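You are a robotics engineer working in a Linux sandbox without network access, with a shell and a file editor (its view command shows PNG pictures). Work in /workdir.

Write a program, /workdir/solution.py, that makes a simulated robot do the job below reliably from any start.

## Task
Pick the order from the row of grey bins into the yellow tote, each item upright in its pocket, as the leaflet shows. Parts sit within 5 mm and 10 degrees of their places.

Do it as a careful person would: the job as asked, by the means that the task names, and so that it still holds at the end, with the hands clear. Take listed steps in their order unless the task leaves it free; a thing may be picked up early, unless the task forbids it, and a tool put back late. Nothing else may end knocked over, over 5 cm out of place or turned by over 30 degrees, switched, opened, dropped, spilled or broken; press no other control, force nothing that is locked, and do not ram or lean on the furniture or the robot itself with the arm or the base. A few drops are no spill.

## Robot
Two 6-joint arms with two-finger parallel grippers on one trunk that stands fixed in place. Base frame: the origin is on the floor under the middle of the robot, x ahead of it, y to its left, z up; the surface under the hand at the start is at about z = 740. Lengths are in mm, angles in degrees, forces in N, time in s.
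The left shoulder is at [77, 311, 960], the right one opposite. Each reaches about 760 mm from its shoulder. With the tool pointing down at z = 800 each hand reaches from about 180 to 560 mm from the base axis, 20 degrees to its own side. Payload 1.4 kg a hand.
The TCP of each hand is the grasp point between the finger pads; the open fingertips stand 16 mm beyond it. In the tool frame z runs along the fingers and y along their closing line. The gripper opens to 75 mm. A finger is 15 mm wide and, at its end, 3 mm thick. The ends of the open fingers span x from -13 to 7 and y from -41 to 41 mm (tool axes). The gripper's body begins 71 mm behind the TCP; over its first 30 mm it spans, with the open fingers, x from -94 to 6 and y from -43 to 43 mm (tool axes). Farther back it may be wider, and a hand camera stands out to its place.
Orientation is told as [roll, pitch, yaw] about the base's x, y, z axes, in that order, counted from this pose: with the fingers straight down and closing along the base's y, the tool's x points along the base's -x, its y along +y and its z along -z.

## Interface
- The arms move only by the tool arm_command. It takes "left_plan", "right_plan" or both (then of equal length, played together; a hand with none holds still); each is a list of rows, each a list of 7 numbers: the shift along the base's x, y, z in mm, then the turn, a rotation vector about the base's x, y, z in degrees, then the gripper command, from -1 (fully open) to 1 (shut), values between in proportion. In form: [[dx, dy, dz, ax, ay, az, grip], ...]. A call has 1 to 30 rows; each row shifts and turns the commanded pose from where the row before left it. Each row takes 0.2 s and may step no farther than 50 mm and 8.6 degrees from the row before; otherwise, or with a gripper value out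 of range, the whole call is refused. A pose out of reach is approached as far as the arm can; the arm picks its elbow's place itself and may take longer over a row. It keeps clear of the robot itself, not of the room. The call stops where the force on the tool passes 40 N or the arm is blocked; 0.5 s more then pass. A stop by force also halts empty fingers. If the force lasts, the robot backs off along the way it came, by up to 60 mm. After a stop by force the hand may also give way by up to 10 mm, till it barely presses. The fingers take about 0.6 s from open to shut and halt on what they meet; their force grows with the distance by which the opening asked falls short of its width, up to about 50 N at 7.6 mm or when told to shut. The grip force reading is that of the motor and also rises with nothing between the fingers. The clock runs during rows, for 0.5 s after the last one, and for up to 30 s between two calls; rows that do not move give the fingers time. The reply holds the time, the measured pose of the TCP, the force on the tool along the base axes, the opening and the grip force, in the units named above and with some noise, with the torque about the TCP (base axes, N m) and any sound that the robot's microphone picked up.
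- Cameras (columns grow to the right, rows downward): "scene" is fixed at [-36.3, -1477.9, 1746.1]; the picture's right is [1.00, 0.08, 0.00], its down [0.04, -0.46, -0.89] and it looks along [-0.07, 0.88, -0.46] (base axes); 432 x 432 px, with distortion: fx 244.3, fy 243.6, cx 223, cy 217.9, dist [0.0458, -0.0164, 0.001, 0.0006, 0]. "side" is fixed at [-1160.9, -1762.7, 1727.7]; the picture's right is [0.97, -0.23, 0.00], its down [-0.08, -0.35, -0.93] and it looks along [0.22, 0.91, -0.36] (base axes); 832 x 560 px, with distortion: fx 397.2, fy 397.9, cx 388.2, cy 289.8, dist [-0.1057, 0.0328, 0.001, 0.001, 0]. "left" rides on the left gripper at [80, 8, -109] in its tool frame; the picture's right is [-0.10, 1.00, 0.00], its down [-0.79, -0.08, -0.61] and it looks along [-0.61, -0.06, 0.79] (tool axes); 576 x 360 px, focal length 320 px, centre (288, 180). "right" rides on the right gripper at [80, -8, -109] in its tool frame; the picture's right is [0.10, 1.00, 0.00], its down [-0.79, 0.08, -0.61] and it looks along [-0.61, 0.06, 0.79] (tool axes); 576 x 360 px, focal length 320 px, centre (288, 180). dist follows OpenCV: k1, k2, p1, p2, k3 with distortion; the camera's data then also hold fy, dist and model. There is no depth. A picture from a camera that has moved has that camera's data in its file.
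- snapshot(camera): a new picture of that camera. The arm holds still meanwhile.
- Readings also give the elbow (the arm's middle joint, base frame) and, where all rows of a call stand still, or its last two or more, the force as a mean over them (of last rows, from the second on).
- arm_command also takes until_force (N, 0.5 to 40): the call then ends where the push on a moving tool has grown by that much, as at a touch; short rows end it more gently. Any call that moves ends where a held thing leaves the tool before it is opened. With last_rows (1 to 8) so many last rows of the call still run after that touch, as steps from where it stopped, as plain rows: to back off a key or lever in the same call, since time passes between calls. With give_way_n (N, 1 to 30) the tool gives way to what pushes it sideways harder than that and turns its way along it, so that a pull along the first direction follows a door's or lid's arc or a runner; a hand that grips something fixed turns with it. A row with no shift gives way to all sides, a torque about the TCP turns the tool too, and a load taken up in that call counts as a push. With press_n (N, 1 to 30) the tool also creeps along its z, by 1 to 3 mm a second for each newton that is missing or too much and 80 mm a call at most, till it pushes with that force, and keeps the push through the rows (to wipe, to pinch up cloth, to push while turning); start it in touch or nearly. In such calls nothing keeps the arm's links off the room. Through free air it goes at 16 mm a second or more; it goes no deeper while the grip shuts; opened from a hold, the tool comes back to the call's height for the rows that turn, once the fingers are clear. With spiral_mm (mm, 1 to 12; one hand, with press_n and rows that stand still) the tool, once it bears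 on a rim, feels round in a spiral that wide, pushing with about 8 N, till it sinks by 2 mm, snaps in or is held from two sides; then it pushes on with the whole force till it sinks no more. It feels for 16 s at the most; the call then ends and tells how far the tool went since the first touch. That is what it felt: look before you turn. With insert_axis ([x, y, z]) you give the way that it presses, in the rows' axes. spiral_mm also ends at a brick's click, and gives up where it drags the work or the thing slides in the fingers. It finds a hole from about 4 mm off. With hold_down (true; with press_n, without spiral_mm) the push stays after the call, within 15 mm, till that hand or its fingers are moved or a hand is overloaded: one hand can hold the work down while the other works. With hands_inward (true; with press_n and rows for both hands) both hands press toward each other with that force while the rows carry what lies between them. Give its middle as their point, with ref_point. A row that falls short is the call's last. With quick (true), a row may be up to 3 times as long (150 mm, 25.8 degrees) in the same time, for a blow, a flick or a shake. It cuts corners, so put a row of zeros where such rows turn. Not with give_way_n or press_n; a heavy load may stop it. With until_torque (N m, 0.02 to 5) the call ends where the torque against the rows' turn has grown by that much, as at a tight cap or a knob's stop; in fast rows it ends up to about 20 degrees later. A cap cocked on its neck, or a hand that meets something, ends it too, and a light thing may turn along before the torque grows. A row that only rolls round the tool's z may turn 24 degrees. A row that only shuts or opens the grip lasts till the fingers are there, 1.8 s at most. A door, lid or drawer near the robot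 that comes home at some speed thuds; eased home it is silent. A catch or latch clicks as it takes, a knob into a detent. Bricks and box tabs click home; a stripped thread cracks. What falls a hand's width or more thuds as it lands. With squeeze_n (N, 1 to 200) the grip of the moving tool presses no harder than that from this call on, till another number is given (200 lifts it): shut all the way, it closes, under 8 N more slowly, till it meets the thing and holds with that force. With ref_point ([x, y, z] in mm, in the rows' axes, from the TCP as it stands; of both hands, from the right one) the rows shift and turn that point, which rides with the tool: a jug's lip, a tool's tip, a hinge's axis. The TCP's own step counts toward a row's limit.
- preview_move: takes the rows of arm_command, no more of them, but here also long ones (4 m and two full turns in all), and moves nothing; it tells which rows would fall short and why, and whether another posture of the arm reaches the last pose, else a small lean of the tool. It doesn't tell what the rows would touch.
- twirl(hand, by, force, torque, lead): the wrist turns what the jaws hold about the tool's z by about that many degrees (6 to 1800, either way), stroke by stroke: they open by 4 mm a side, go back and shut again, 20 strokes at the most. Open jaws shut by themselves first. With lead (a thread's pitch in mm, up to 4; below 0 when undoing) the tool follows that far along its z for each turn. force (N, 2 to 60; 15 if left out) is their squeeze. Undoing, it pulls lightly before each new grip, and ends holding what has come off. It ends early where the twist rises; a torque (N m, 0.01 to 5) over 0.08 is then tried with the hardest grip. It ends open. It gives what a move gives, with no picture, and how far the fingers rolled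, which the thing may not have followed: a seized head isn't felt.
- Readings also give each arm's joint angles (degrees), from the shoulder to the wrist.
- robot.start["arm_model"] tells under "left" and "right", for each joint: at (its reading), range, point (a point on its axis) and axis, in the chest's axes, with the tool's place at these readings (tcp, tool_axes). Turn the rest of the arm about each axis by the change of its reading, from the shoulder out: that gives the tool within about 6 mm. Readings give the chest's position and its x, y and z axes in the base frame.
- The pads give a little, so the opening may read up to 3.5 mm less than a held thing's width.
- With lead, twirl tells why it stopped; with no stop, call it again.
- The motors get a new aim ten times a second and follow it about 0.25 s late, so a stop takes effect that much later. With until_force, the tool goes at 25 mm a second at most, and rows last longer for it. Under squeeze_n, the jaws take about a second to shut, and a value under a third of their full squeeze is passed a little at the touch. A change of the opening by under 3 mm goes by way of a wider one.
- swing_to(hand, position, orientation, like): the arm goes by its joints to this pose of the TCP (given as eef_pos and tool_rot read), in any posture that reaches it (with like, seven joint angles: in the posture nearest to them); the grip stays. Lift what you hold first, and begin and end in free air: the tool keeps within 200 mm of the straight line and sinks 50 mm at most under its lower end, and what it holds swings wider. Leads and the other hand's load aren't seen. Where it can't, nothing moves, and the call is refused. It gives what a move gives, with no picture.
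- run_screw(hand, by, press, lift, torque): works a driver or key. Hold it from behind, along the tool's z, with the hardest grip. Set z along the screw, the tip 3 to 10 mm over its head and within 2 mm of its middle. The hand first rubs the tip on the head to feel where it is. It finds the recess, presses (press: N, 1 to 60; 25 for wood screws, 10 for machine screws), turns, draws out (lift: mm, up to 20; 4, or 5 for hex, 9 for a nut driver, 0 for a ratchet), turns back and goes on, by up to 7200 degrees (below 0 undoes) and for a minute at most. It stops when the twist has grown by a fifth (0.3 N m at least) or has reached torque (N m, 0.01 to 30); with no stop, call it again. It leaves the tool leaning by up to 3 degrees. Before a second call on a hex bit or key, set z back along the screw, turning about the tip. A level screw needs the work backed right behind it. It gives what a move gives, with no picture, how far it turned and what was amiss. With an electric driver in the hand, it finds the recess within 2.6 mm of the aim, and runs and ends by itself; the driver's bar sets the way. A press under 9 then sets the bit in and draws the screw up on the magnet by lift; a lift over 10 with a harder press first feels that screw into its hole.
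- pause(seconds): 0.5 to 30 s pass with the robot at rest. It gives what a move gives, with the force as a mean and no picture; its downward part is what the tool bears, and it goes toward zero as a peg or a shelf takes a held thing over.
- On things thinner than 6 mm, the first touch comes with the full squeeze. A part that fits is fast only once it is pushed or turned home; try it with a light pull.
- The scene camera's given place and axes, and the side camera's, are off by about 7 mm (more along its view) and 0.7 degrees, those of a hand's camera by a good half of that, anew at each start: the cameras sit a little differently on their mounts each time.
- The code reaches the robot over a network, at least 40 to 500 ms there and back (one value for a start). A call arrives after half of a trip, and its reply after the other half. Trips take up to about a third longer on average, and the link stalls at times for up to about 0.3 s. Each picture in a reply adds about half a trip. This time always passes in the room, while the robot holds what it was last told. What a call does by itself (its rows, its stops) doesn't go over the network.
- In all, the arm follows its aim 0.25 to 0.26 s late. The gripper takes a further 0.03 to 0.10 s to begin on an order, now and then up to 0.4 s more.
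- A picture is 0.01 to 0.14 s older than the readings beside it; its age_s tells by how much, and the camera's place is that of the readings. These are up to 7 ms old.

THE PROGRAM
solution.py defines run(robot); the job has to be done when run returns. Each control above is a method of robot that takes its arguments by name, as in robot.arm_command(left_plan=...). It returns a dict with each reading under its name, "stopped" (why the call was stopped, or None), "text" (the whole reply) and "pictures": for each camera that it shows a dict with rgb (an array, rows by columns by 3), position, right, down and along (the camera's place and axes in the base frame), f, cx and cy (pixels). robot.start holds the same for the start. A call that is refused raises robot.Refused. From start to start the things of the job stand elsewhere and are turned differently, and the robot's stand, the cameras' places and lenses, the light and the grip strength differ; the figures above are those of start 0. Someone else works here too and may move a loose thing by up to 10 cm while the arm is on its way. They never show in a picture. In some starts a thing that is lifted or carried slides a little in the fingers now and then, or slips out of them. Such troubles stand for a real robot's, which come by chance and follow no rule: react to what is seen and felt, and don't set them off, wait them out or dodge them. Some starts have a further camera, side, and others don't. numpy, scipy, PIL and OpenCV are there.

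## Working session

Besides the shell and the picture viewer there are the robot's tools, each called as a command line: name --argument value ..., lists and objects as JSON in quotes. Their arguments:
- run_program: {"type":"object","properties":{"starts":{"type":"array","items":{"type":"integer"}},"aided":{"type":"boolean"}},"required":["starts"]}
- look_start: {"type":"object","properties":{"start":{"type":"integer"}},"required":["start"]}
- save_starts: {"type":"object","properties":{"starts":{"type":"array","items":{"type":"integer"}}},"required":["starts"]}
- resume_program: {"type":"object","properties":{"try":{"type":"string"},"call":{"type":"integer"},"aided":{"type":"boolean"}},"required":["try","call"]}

Start 0 reads:
clock: 0.0
left_eef_pos: [260.3, 462.1, 964.8]
left_tool_rot: [0.3, 0.3, 0.2]
left_wrist_force: [-0.4, 0.6, -0.1]
left_moment: [0.04, -0.01, -0.01]
left_width: 75.0
left_finger_force: 0.1
left_joint angles: [-33.3, 4.8, 0.0, 103.1, 72.2, 90.4, -33.1]
left_elbow: [94.8, 323.0, 1222.9]
right_eef_pos: [312.6, -118.3, 967.5]
right_tool_rot: [0.6, -0.2, 0.1]
right_wrist_force: [0.6, -0.5, 0.5]
right_moment: [-0.02, 0.0, 0.04]
right_width: 75.0
right_finger_force: 0.0
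right_joint angles: [31.3, 16.2, 0.0, 88.8, 74.5, 89.6, 31.2]
right_elbow: [140.1, -251.0, 1214.0]
chest position: [0.1, 0.1, 959.9]
chest axes: [[1.0, 0.0, 0.0], [0.0, 1.0, 0.0], [0.0, 0.0, 1.0]]
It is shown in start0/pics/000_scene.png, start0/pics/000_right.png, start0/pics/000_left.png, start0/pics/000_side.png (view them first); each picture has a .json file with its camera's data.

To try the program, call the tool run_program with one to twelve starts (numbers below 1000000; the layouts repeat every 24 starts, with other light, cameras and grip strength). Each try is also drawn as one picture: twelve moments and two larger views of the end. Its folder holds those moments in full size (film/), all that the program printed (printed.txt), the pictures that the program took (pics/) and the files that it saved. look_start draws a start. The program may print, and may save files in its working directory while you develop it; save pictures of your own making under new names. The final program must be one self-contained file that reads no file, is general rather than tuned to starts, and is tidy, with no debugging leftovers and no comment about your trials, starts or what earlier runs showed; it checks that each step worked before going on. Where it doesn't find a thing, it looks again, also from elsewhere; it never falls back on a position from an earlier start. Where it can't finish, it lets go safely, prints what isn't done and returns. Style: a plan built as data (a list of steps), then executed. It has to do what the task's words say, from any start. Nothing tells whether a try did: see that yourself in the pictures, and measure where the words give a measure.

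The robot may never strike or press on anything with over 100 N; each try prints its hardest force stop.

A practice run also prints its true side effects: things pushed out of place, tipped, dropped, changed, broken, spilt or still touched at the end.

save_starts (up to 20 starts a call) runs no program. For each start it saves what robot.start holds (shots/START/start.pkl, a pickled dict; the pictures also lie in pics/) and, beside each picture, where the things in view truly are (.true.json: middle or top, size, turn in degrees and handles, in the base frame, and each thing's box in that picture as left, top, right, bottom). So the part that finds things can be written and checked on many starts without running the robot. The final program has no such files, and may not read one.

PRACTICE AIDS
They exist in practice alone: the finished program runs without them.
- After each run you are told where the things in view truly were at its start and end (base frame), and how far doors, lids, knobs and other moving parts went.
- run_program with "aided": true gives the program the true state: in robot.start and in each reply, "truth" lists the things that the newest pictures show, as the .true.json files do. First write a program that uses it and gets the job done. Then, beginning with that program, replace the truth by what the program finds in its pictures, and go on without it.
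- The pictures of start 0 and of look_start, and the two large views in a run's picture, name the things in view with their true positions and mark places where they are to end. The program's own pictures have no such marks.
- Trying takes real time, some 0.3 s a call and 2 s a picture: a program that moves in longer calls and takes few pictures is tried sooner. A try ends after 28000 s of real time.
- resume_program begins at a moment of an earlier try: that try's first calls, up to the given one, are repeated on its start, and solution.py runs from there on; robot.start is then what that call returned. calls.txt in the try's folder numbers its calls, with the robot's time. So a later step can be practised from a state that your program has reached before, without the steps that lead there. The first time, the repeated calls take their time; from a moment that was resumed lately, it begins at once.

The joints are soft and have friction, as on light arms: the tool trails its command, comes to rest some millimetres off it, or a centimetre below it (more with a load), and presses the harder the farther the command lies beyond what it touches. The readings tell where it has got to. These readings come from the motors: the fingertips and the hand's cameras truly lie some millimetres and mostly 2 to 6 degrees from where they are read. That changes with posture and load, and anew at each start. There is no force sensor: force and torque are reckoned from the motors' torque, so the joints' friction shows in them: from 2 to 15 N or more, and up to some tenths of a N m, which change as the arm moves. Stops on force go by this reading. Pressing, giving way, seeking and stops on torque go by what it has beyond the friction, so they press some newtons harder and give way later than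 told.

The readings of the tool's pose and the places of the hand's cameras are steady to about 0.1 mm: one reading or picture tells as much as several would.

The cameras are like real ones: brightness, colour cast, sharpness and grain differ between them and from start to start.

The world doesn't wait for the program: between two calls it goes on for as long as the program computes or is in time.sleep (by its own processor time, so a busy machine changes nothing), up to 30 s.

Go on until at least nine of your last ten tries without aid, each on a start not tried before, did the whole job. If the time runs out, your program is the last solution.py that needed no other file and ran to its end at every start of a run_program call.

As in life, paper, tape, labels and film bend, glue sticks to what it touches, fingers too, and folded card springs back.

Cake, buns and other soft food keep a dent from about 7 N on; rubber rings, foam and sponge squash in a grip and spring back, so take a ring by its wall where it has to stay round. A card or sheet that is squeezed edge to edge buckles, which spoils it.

```bash
cd /workdir; ls -laR . | head -50; cat start0/pics/*.json; nproc; free -g; python3 -c "import cv2, scipy, numpy; print(cv2.__version__, scipy.__version__, numpy.__version__)"; pip list 2>/dev/null
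```

```text
.:
total 16
drwxr-xr-x  4 agent agent 4096 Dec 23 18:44 .
drwxr-xr-x 22 root  root  4096 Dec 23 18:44 ..
drwxr-xr-x  2 agent agent 4096 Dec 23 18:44 pics
drwxr-xr-x  3 agent agent 4096 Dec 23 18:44 start0

./pics:
total 8
drwxr-xr-x 2 agent agent 4096 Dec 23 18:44 .
drwxr-xr-x 4 agent agent 4096 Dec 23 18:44 ..

./start0:
total 12
drwxr-xr-x 3 agent agent 4096 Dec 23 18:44 .
drwxr-xr-x 4 agent agent 4096 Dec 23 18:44 ..
drwxr-xr-x 2 agent agent 4096 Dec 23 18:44 pics

./start0/pics:
total 1512
drwxr-xr-x 2 agent agent   4096 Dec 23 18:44 .
drwxr-xr-x 3 agent agent   4096 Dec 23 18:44 ..
-rw-r--r-- 1 agent agent    197 Jan  1  1970 000_left.json
-rw-r--r-- 1 agent agent 302481 Jan  1  1970 000_left.png
-rw-r--r-- 1 agent agent    197 Jan  1  1970 000_right.json
-rw-r--r-- 1 agent agent 328967 Jan  1  1970 000_right.png
-rw-r--r-- 1 agent agent    269 Jan  1  1970 000_scene.json
-rw-r--r-- 1 agent agent 262484 Jan  1  1970 000_scene.png
-rw-r--r-- 1 agent agent    276 Jan  1  1970 000_side.json
-rw-r--r-- 1 agent agent 620397 Jan  1  1970 000_side.png
{"position": [181.0, 468.7, 1074.2], "right": [0.0934, 0.9956, 0.0045], "down": [0.7906, -0.0769, 0.6075], "along": [0.6052, -0.0532, -0.7943], "f": 320.5, "cx": 288.0, "cy": 180.0, "age_s": 0.108}{"position": [233.0, -128.0, 1076.3], "right": [-0.0995, 0.9949, 0.0097], "down": [0.7844, 0.0725, 0.6159], "along": [0.6121, 0.0689, -0.7877], "f": 320.5, "cx": 288.0, "cy": 180.0, "age_s": 0.112}{"position": [-36.3, -1477.9, 1746.1], "right": [0.997, 0.078, 0.0], "down": [0.036, -0.46, -0.8872], "along": [-0.0692, 0.8845, -0.4614], "f": 244.3, "cx": 223.0, "cy": 217.9, "fy": 243.6, "dist": [0.0458, -0.0164, 0.001, 0.0006, 0], "model": "radial", "age_s": 0.115}{"position": [-1160.9, -1762.7, 1727.7], "right": [0.9728,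 -0.2316, 0.0], "down": [-0.0844, -0.3547, -0.9312], "along": [0.2156, 0.9058, -0.3646], "f": 397.2, "cx": 388.2, "cy": 289.8, "fy": 397.9, "dist": [-0.1057, 0.0328, 0.001, 0.001, 0], "model": "radial", "age_s": 0.092}2
               total        used        free      shared  buff/cache   available
Mem:               3           0           3           0           0           3
Swap:              0           0           0
4.12.0 1.16.1 2.3.5
```

View /workdir/start0/pics/000_scene.png

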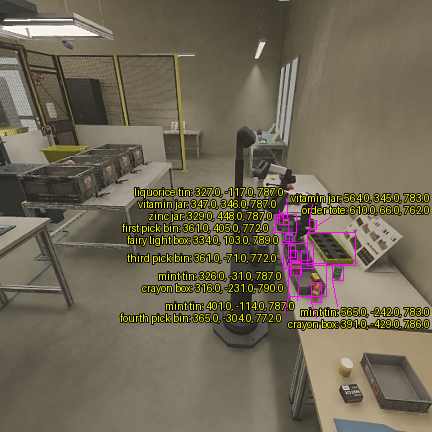

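View /workdir/start0/pics/000_right.png

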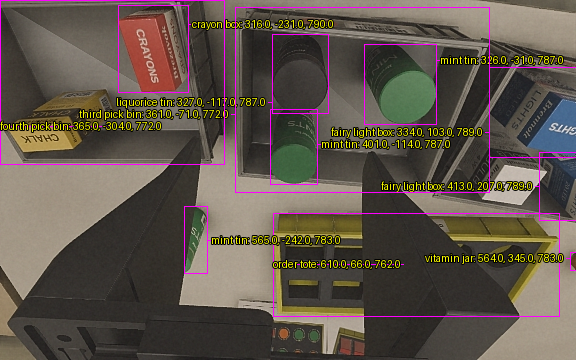

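View /workdir/start0/pics/000_left.png

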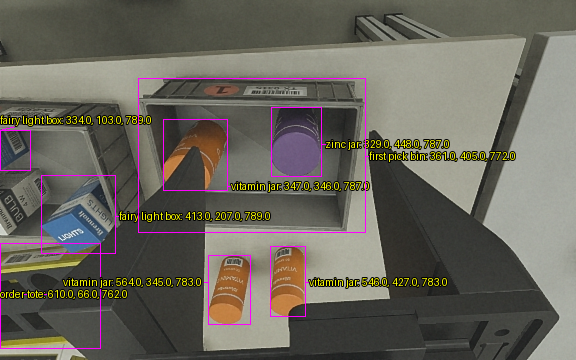

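View /workdir/start0/pics/000_side.png

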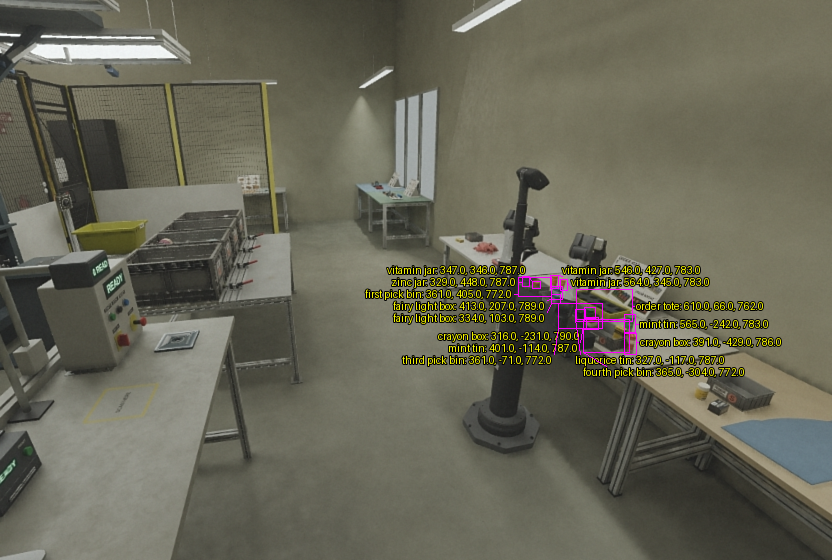

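save_starts --starts '[0,1,2,3,4,5,6,7,8,9,10,11]'

```text
shots/0: start.pkl, pics/000_scene.true.json, pics/000_right.true.json, pics/000_left.true.json, pics/000_side.true.json
shots/1: start.pkl, pics/000_scene.true.json, pics/000_right.true.json, pics/000_left.true.json, pics/000_side.true.json
shots/2: start.pkl, pics/000_scene.true.json, pics/000_right.true.json, pics/000_left.true.json, pics/000_side.true.json
shots/3: start.pkl, pics/000_scene.true.json, pics/000_right.true.json, pics/000_left.true.json, pics/000_side.true.json
shots/4: start.pkl, pics/000_scene.true.json, pics/000_right.true.json, pics/000_left.true.json, pics/000_side.true.json
shots/5: start.pkl, pics/000_scene.true.json, pics/000_right.true.json, pics/000_left.true.json, pics/000_side.true.json
shots/6: start.pkl, pics/000_scene.true.json, pics/000_right.true.json, pics/000_left.true.json, pics/000_side.true.json
shots/7: start.pkl, pics/000_scene.true.json, pics/000_right.true.json, pics/000_left.true.json, pics/000_side.true.json
shots/8: start.pkl, pics/000_scene.true.json, pics/000_right.true.json, pics/000_left.true.json, pics/000_side.true.json
shots/9: start.pkl, pics/000_scene.true.json, pics/000_right.true.json, pics/000_left.true.json, pics/000_side.true.json
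shots/10: start.pkl, pics/000_scene.true.json, pics/000_right.true.json, pics/000_left.true.json, pics/000_side.true.json
shots/11: start.pkl, pics/000_scene.true.json, pics/000_right.true.json, pics/000_left.true.json, pics/000_side.true.json
```

look_start --start 1

```text
clock: 0.0
left_eef_pos: [219.6, 501.5, 1016.4]
left_tool_rot: [0.5, 0.1, 0.3]
left_wrist_force: [-0.1, 0.8, 0.9]
left_moment: [-0.01, 0.0, -0.03]
left_width: 75.0
left_finger_force: 0.0
left_joint angles: [-44.5, 3.3, 0.0, 92.9, 83.5, 90.5, -44.1]
left_elbow: [85.1, 325.1, 1224.1]
right_eef_pos: [290.9, -413.7, 965.5]
right_tool_rot: [-0.4, 0.3, -0.2]
right_wrist_force: [0.1, -0.2, 0.4]
right_moment: [-0.03, 0.0, 0.03]
right_width: 75.0
right_finger_force: 0.0
right_joint angles: [-22.2, 5.7, 0.0, 102.0, 72.5, 90.5, -22.0]
right_elbow: [103.0, -316.9, 1222.9]
chest position: [0.1, 0.0, 960.2]
chest axes: [[1.0, 0.0, 0.0], [0.0, 1.0, 0.0], [0.0, 0.0, 1.0]]
pictures: runs/002_start1/pics/000_scene.png, runs/002_start1/pics/000_right.png, runs/002_start1/pics/000_left.png, runs/002_start1/pics/000_side.png
```

```bash
cd /workdir; ls -R shots/0 runs; for f in shots/0/pics/*.true.json; do echo $f; python3 -m json.tool --compact $f; done; python3 -c "
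import pickle
s=pickle.load(open('shots/0/start.pkl','rb'))
for k,v in s.items():
    if k=='pictures':
        for c,p in v.items(): print(c,{a:(b.shape if a=='rgb' else b) for a,b in p.items()})
    else: print(k,v)
"
```

```text
runs:
002_start1

runs/002_start1:
pics

runs/002_start1/pics:
000_left.json
000_left.png
000_right.json
000_right.png
000_scene.json
000_scene.png
000_side.json
000_side.png

shots/0:
pics
start.pkl

shots/0/pics:
000_left.json
000_left.png
000_left.true.json
000_right.json
000_right.png
000_right.true.json
000_scene.json
000_scene.png
000_scene.true.json
000_side.json
000_side.png
000_side.true.json
shots/0/pics/000_left.true.json
{"time_s":0.0,"things":[{"name":"order tote","centre":[610.0,66.0,762.0],"size":[359.0,186.0,44.0],"yaw":-83.0,"tilt":0,"foot_top_z":[740.0,784.0],"box":[0,243,100,348]},{"name":"mint tin","centre":[326.0,-31.0,787.0],"size":[44.0,44.0,86.0],"yaw":-96.0,"tilt":0,"foot_top_z":[744.0,830.0]},{"name":"mint tin","centre":[565.0,-242.0,783.0],"size":[44.0,44.0,86.0],"yaw":-82.0,"tilt":0,"foot_top_z":[740.0,826.0]},{"name":"vitamin jar","centre":[564.0,345.0,783.0],"size":[44.0,44.0,86.0],"yaw":-173.0,"tilt":0,"foot_top_z":[740.0,826.0],"box":[208,255,250,324]},{"name":"crayon box","centre":[316.0,-231.0,790.0],"size":[52.0,28.0,92.0],"yaw":10.0,"tilt":0,"foot_top_z":[744.0,836.0]},{"name":"crayon box","centre":[391.0,-429.0,786.0],"size":[52.0,28.0,92.0],"yaw":-121.0,"tilt":0,"foot_top_z":[740.0,832.0]},{"name":"vitamin jar","centre":[347.0,346.0,787.0],"size":[44.0,44.0,86.0],"yaw":60.0,"tilt":0,"foot_top_z":[744.0,830.0],"box":[163,119,227,190]},{"name":"vitamin jar","centre":[546.0,427.0,783.0],"size":[44.0,44.0,86.0],"yaw":-144.0,"tilt":0,"foot_top_z":[740.0,826.0],"box":[270,246,305,316]},{"name":"mint tin","centre":[401.0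,-114.0,787.0],"size":[44.0,44.0,86.0],"yaw":-22.0,"tilt":0,"foot_top_z":[744.0,830.0]},{"name":"fairy light box","centre":[413.0,207.0,789.0],"size":[44.0,44.0,90.0],"yaw":111.0,"tilt":0,"foot_top_z":[744.0,834.0],"box":[41,175,115,253]},{"name":"fairy light box","centre":[334.0,103.0,789.0],"size":[44.0,44.0,90.0],"yaw":-95.0,"tilt":0,"foot_top_z":[744.0,834.0],"box":[0,130,30,170]},{"name":"liquorice tin","centre":[327.0,-117.0,787.0],"size":[44.0,44.0,86.0],"yaw":-135.0,"tilt":0,"foot_top_z":[744.0,830.0]},{"name":"zinc jar","centre":[329.0,448.0,787.0],"size":[44.0,44.0,86.0],"yaw":-73.0,"tilt":0,"foot_top_z":[744.0,830.0],"box":[271,107,321,176]},{"name":"third pick bin","centre":[361.0,-71.0,772.0],"size":[194.0,144.0,65.0],"yaw":-88.0,"tilt":0,"foot_top_z":[740.0,805.0]},{"name":"first pick bin","centre":[361.0,405.0,772.0],"size":[194.0,144.0,65.0],"yaw":-94.0,"tilt":0,"foot_top_z":[740.0,805.0],"box":[138,78,365,232]},{"name":"fourth pick bin","centre":[365.0,-304.0,772.0],"size":[194.0,144.0,65.0],"yaw":-83.0,"tilt":0,"foot_top_z":[740.0,805.0]}]}
shots/0/pics/000_right.true.json
{"time_s":0.0,"things":[{"name":"order tote","centre":[610.0,66.0,762.0],"size":[359.0,186.0,44.0],"yaw":-83.0,"tilt":0,"foot_top_z":[740.0,784.0],"box":[273,213,559,316]},{"name":"mint tin","centre":[326.0,-31.0,787.0],"size":[44.0,44.0,86.0],"yaw":-96.0,"tilt":0,"foot_top_z":[744.0,830.0],"box":[364,44,436,124]},{"name":"mint tin","centre":[565.0,-242.0,783.0],"size":[44.0,44.0,86.0],"yaw":-82.0,"tilt":0,"foot_top_z":[740.0,826.0],"box":[184,206,207,273]},{"name":"vitamin jar","centre":[564.0,345.0,783.0],"size":[44.0,44.0,86.0],"yaw":-173.0,"tilt":0,"foot_top_z":[740.0,826.0],"box":[570,252,576,270]},{"name":"crayon box","centre":[316.0,-231.0,790.0],"size":[52.0,28.0,92.0],"yaw":10.0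,"tilt":0,"foot_top_z":[744.0,836.0],"box":[118,5,188,92]},{"name":"crayon box","centre":[391.0,-429.0,786.0],"size":[52.0,28.0,92.0],"yaw":-121.0,"tilt":0,"foot_top_z":[740.0,832.0]},{"name":"vitamin jar","centre":[347.0,346.0,787.0],"size":[44.0,44.0,86.0],"yaw":60.0,"tilt":0,"foot_top_z":[744.0,830.0]},{"name":"vitamin jar","centre":[546.0,427.0,783.0],"size":[44.0,44.0,86.0],"yaw":-144.0,"tilt":0,"foot_top_z":[740.0,826.0]},{"name":"mint tin","centre":[401.0,-114.0,787.0],"size":[44.0,44.0,86.0],"yaw":-22.0,"tilt":0,"foot_top_z":[744.0,830.0],"box":[270,109,317,184]},{"name":"fairy light box","centre":[413.0,207.0,789.0],"size":[44.0,44.0,90.0],"yaw":111.0,"tilt":0,"foot_top_z":[744.0,834.0],"box":[539,152,576,220]},{"name":"fairy light box","centre":[334.0,103.0,789.0],"size":[44.0,44.0,90.0],"yaw":-95.0,"tilt":0,"foot_top_z":[744.0,834.0],"box":[489,67,576,157]},{"name":"liquorice tin","centre":[327.0,-117.0,787.0],"size":[44.0,44.0,86.0],"yaw":-135.0,"tilt":0,"foot_top_z":[744.0,830.0],"box":[272,34,328,113]},{"name":"zinc jar","centre":[329.0,448.0,787.0],"size":[44.0,44.0,86.0],"yaw":-73.0,"tilt":0,"foot_top_z":[744.0,830.0]},{"name":"third pick bin","centre":[361.0,-71.0,772.0],"size":[194.0,144.0,65.0],"yaw":-88.0,"tilt":0,"foot_top_z":[740.0,805.0],"box":[235,7,489,192]},{"name":"first pick bin","centre":[361.0,405.0,772.0],"size":[194.0,144.0,65.0],"yaw":-94.0,"tilt":0,"foot_top_z":[740.0,805.0]},{"name":"fourth pick bin","centre":[365.0,-304.0,772.0],"size":[194.0,144.0,65.0],"yaw":-83.0,"tilt":0,"foot_top_z":[740.0,805.0],"box":[0,0,224,164]}]}
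shots/0/pics/000_scene.true.json
{"time_s":0.0,"things":[{"name":"order tote","centre":[610.0,66.0,762.0],"size":[359.0,186.0,44.0],"yaw":-83.0,"tilt":0,"foot_top_z":[740.0,784.0],"box":[307,232,355,265]},{"name":"mint tin","centre":[326.0,-31.0,787.0],"size":[44.0,44.0,86.0],"yaw":-96.0,"tilt":0,"foot_top_z":[744.0,830.0],"box":[288,243,295,257]},{"name":"mint tin","centre":[565.0,-242.0,783.0],"size":[44.0,44.0,86.0],"yaw":-82.0,"tilt":0,"foot_top_z":[740.0,826.0],"box":[332,264,343,280]},{"name":"vitamin jar","centre":[564.0,345.0,783.0],"size":[44.0,44.0,86.0],"yaw":-173.0,"tilt":0,"foot_top_z":[740.0,826.0],"box":[309,220,316,229]},{"name":"crayon box","centre":[316.0,-231.0,790.0],"size":[52.0,28.0,92.0],"yaw":10.0,"tilt":0,"foot_top_z":[744.0,836.0],"box":[290,261,301,275]},{"name":"crayon box","centre":[391.0,-429.0,786.0],"size":[52.0,28.0,92.0],"yaw":-121.0,"tilt":0,"foot_top_z":[740.0,832.0],"box":[311,282,321,302]},{"name":"vitamin jar","centre":[347.0,346.0,787.0],"size":[44.0,44.0,86.0],"yaw":60.0,"tilt":0,"foot_top_z":[744.0,830.0],"box":[283,219,288,224]},{"name":"vitamin jar","centre":[546.0,427.0,783.0],"size":[44.0,44.0,86.0],"yaw":-144.0,"tilt":0,"foot_top_z":[740.0,826.0]},{"name":"mint tin","centre":[401.0,-114.0,787.0],"size":[44.0,44.0,86.0],"yaw":-22.0,"tilt":0,"foot_top_z":[744.0,830.0],"box":[301,250,309,260]},{"name":"fairy light box","centre":[413.0,207.0,789.0],"size":[44.0,44.0,90.0],"yaw":111.0,"tilt":0,"foot_top_z":[744.0,834.0]},{"name":"fairy light box","centre":[334.0,103.0,789.0],"size":[44.0,44.0,90.0],"yaw":-95.0,"tilt":0,"foot_top_z":[744.0,834.0],"box":[285,232,292,241]},{"name":"liquorice tin","centre":[327.0,-117.0,787.0],"size":[44.0,44.0,86.0],"yaw":-135.0,"tilt":0,"foot_top_z":[744.0,830.0],"box":[290,250,297,260]},{"name":"zinc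 jar","centre":[329.0,448.0,787.0],"size":[44.0,44.0,86.0],"yaw":-73.0,"tilt":0,"foot_top_z":[744.0,830.0],"box":[279,213,283,224]},{"name":"third pick bin","centre":[361.0,-71.0,772.0],"size":[194.0,144.0,65.0],"yaw":-88.0,"tilt":0,"foot_top_z":[740.0,805.0],"box":[283,243,313,268]},{"name":"first pick bin","centre":[361.0,405.0,772.0],"size":[194.0,144.0,65.0],"yaw":-94.0,"tilt":0,"foot_top_z":[740.0,805.0],"box":[275,214,296,232]},{"name":"fourth pick bin","centre":[365.0,-304.0,772.0],"size":[194.0,144.0,65.0],"yaw":-83.0,"tilt":0,"foot_top_z":[740.0,805.0],"box":[288,263,326,296]}]}
shots/0/pics/000_side.true.json
{"time_s":0.0,"things":[{"name":"order tote","centre":[610.0,66.0,762.0],"size":[359.0,186.0,44.0],"yaw":-83.0,"tilt":0,"foot_top_z":[740.0,784.0],"box":[576,289,632,321]},{"name":"mint tin","centre":[326.0,-31.0,787.0],"size":[44.0,44.0,86.0],"yaw":-96.0,"tilt":0,"foot_top_z":[744.0,830.0]},{"name":"mint tin","centre":[565.0,-242.0,783.0],"size":[44.0,44.0,86.0],"yaw":-82.0,"tilt":0,"foot_top_z":[740.0,826.0],"box":[624,314,635,332]},{"name":"vitamin jar","centre":[564.0,345.0,783.0],"size":[44.0,44.0,86.0],"yaw":-173.0,"tilt":0,"foot_top_z":[740.0,826.0],"box":[560,279,567,290]},{"name":"crayon box","centre":[316.0,-231.0,790.0],"size":[52.0,28.0,92.0],"yaw":10.0,"tilt":0,"foot_top_z":[744.0,836.0],"box":[586,317,598,329]},{"name":"crayon box","centre":[391.0,-429.0,786.0],"size":[52.0,28.0,92.0],"yaw":-121.0,"tilt":0,"foot_top_z":[740.0,832.0],"box":[624,333,636,354]},{"name":"vitamin jar","centre":[347.0,346.0,787.0],"size":[44.0,44.0,86.0],"yaw":60.0,"tilt":0,"foot_top_z":[744.0,830.0],"box":[532,281,540,288]},{"name":"vitamin jar","centre":[546.0,427.0,783.0],"size":[44.0,44.0,86.0],"yaw":-144.0,"tilt":0,"foot_top_z":[740.0,826.0],"box":[550,275,558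,288]},{"name":"mint tin","centre":[401.0,-114.0,787.0],"size":[44.0,44.0,86.0],"yaw":-22.0,"tilt":0,"foot_top_z":[744.0,830.0],"box":[584,307,595,318]},{"name":"fairy light box","centre":[413.0,207.0,789.0],"size":[44.0,44.0,90.0],"yaw":111.0,"tilt":0,"foot_top_z":[744.0,834.0],"box":[551,286,562,299]},{"name":"fairy light box","centre":[334.0,103.0,789.0],"size":[44.0,44.0,90.0],"yaw":-95.0,"tilt":0,"foot_top_z":[744.0,834.0],"box":[551,294,560,303]},{"name":"liquorice tin","centre":[327.0,-117.0,787.0],"size":[44.0,44.0,86.0],"yaw":-135.0,"tilt":0,"foot_top_z":[744.0,830.0],"box":[575,309,585,319]},{"name":"zinc jar","centre":[329.0,448.0,787.0],"size":[44.0,44.0,86.0],"yaw":-73.0,"tilt":0,"foot_top_z":[744.0,830.0],"box":[522,276,529,286]},{"name":"third pick bin","centre":[361.0,-71.0,772.0],"size":[194.0,144.0,65.0],"yaw":-88.0,"tilt":0,"foot_top_z":[740.0,805.0],"box":[558,303,602,328]},{"name":"first pick bin","centre":[361.0,405.0,772.0],"size":[194.0,144.0,65.0],"yaw":-94.0,"tilt":0,"foot_top_z":[740.0,805.0],"box":[518,277,551,296]},{"name":"fourth pick bin","centre":[365.0,-304.0,772.0],"size":[194.0,144.0,65.0],"yaw":-83.0,"tilt":0,"foot_top_z":[740.0,805.0],"box":[583,319,629,352]}]}
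stopped None
text clock: 0.0
left_eef_pos: [260.3, 462.1, 964.8]
left_tool_rot: [0.3, 0.3, 0.2]
left_wrist_force: [-0.4, 0.6, -0.1]
left_moment: [0.04, -0.01, -0.01]
left_width: 75.0
left_finger_force: 0.1
left_joint angles: [-33.3, 4.8, 0.0, 103.1, 72.2, 90.4, -33.1]
left_elbow: [94.8, 323.0, 1222.9]
right_eef_pos: [312.6, -118.3, 967.5]
right_tool_rot: [0.6, -0.2, 0.1]
right_wrist_force: [0.6, -0.5, 0.5]
right_moment: [-0.02, 0.0, 0.04]
right_width: 75.0
right_finger_force: 0.0
right_joint angles: [31.3, 16.2, 0.0, 88.8, 74.5, 89.6, 31.2]
right_elbow: [140.1, -251.0, 1214.0]
chest position: [0.1, 0.1, 959.9]
chest axes: [[1.0, 0.0, 0.0], [0.0, 1.0, 0.0], [0.0, 0.0, 1.0]]
clock 0.0
left_eef_pos [260.3, 462.1, 964.8]
left_tool_rot [0.3, 0.3, 0.2]
left_wrist_force [-0.4, 0.6, -0.1]
left_moment [0.04, -0.01, -0.01]
left_width 75.0
left_finger_force 0.1
left_joint angles [-33.3, 4.8, 0.0, 103.1, 72.2, 90.4, -33.1]
left_elbow [94.8, 323.0, 1222.9]
right_eef_pos [312.6, -118.3, 967.5]
right_tool_rot [0.6, -0.2, 0.1]
right_wrist_force [0.6, -0.5, 0.5]
right_moment [-0.02, 0.0, 0.04]
right_width 75.0
right_finger_force 0.0
right_joint angles [31.3, 16.2, 0.0, 88.8, 74.5, 89.6, 31.2]
right_elbow [140.1, -251.0, 1214.0]
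chest position [0.1, 0.1, 959.9]
chest axes [[1.0, 0.0, 0.0], [0.0, 1.0, 0.0], [0.0, 0.0, 1.0]]
scene {'position': array([  -36.3, -1477.9,  1746.1]), 'right': array([0.997, 0.078, 0.   ]), 'down': array([ 0.036 , -0.46  , -0.8872]), 'along': array([-0.0692,  0.8845, -0.4614]), 'f': 244.3, 'cx': 223.0, 'cy': 217.9, 'fy': 243.6, 'dist': array([ 0.0458, -0.0164,  0.001 ,  0.0006,  0.    ]), 'model': 'radial', 'age_s': 0.115, 'rgb': (432, 432, 3)}
right {'position': array([ 233. , -128. , 1076.3]), 'right': array([-0.0995,  0.9949,  0.0097]), 'down': array([0.7844, 0.0725, 0.6159]), 'along': array([ 0.6121,  0.0689, -0.7877]), 'f': 320.5, 'cx': 288.0, 'cy': 180.0, 'age_s': 0.112, 'rgb': (360, 576, 3)}
left {'position': array([ 181. ,  468.7, 1074.2]), 'right': array([0.0934, 0.9956, 0.0045]), 'down': array([ 0.7906, -0.0769,  0.6075]), 'along': array([ 0.6052, -0.0532, -0.7943]), 'f': 320.5, 'cx': 288.0, 'cy': 180.0, 'age_s': 0.108, 'rgb': (360, 576, 3)}
side {'position': array([-1160.9, -1762.7,  1727.7]), 'right': array([ 0.9728, -0.2316,  0.    ]), 'down': array([-0.0844, -0.3547, -0.9312]), 'along': array([ 0.2156,  0.9058, -0.3646]), 'f': 397.2, 'cx': 388.2, 'cy': 289.8, 'fy': 397.9, 'dist': array([-0.1057,  0.0328,  0.001 ,  0.001 ,  0.    ]), 'model': 'radial', 'age_s': 0.092, 'rgb': (560, 832, 3)}
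arm_model {'left': {'at': [-33.32, 4.83, 0.0, 103.09, 72.19, 90.42, -33.08], 'range': [[-148.0, 173.0], [-88.0, 118.0], [0.0, 0.0], [2.0, 175.0], [-88.0, 88.0], [2.0, 178.0], [-118.0, 118.0]], 'point': [[60.0, 300.0, -40.9], [76.7, 311.0, 0.0], [76.7, 311.0, 0.0], [95.3, 323.2, 263.1], [305.5, 461.4, 244.8], [338.4, 483.0, 170.7], [305.2, 461.5, 135.5]], 'axis': [[0.0, 0.0, -1.0], [-0.5494, 0.8356, 0.0], [0.0, 0.0, 0.0], [-0.5494, 0.8356, 0.0], [-0.5494, 0.8356, 0.0], [0.8356, 0.5494, -0.0019], [0.0057, -0.0051, 1.0]], 'slides': [False, False, False, False, False, False, False], 'tcp': [260.4, 462.0, 4.7], 'tool_axes': [[-1.0, -0.0044, 0.0056], [-0.0043, 1.0, 0.0052], [-0.0057, 0.0051, -1.0]]}, 'right': {'at': [31.32, 16.21, 0.0, 88.8, 74.48, 89.6, 31.18], 'range': [[-148.0, 173.0], [-88.0, 118.0], [0.0, 0.0], [2.0, 175.0], [-88.0, 88.0], [2.0, 178.0], [-118.0, 118.0]], 'point': [[60.0, -300.0, -40.9], [77.1, -289.6, 0.0], [77.1, -289.6, 0.0], [140.0, -251.3, 253.5], [355.5, -120.2, 248.0], [389.8, -99.3, 174.3], [356.2, -119.5, 138.7]], 'axis': [[0.0, 0.0, 1.0], [-0.5198, 0.8543, 0.0], [0.0, 0.0, 0.0], [-0.5198, 0.8543, 0.0], [-0.5198, 0.8543, 0.0], [-0.8543, -0.5198, -0.0088], [0.0039, 0.0105, -0.9999]], 'slides': [False, False, False, False, False, False, False], 'tcp': [312.7, -118.2, 7.5], 'tool_axes': [[-1.0, -0.0024, -0.0039], [-0.0025, 0.9999, 0.0105], [0.0039, 0.0105, -0.9999]]}}
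```

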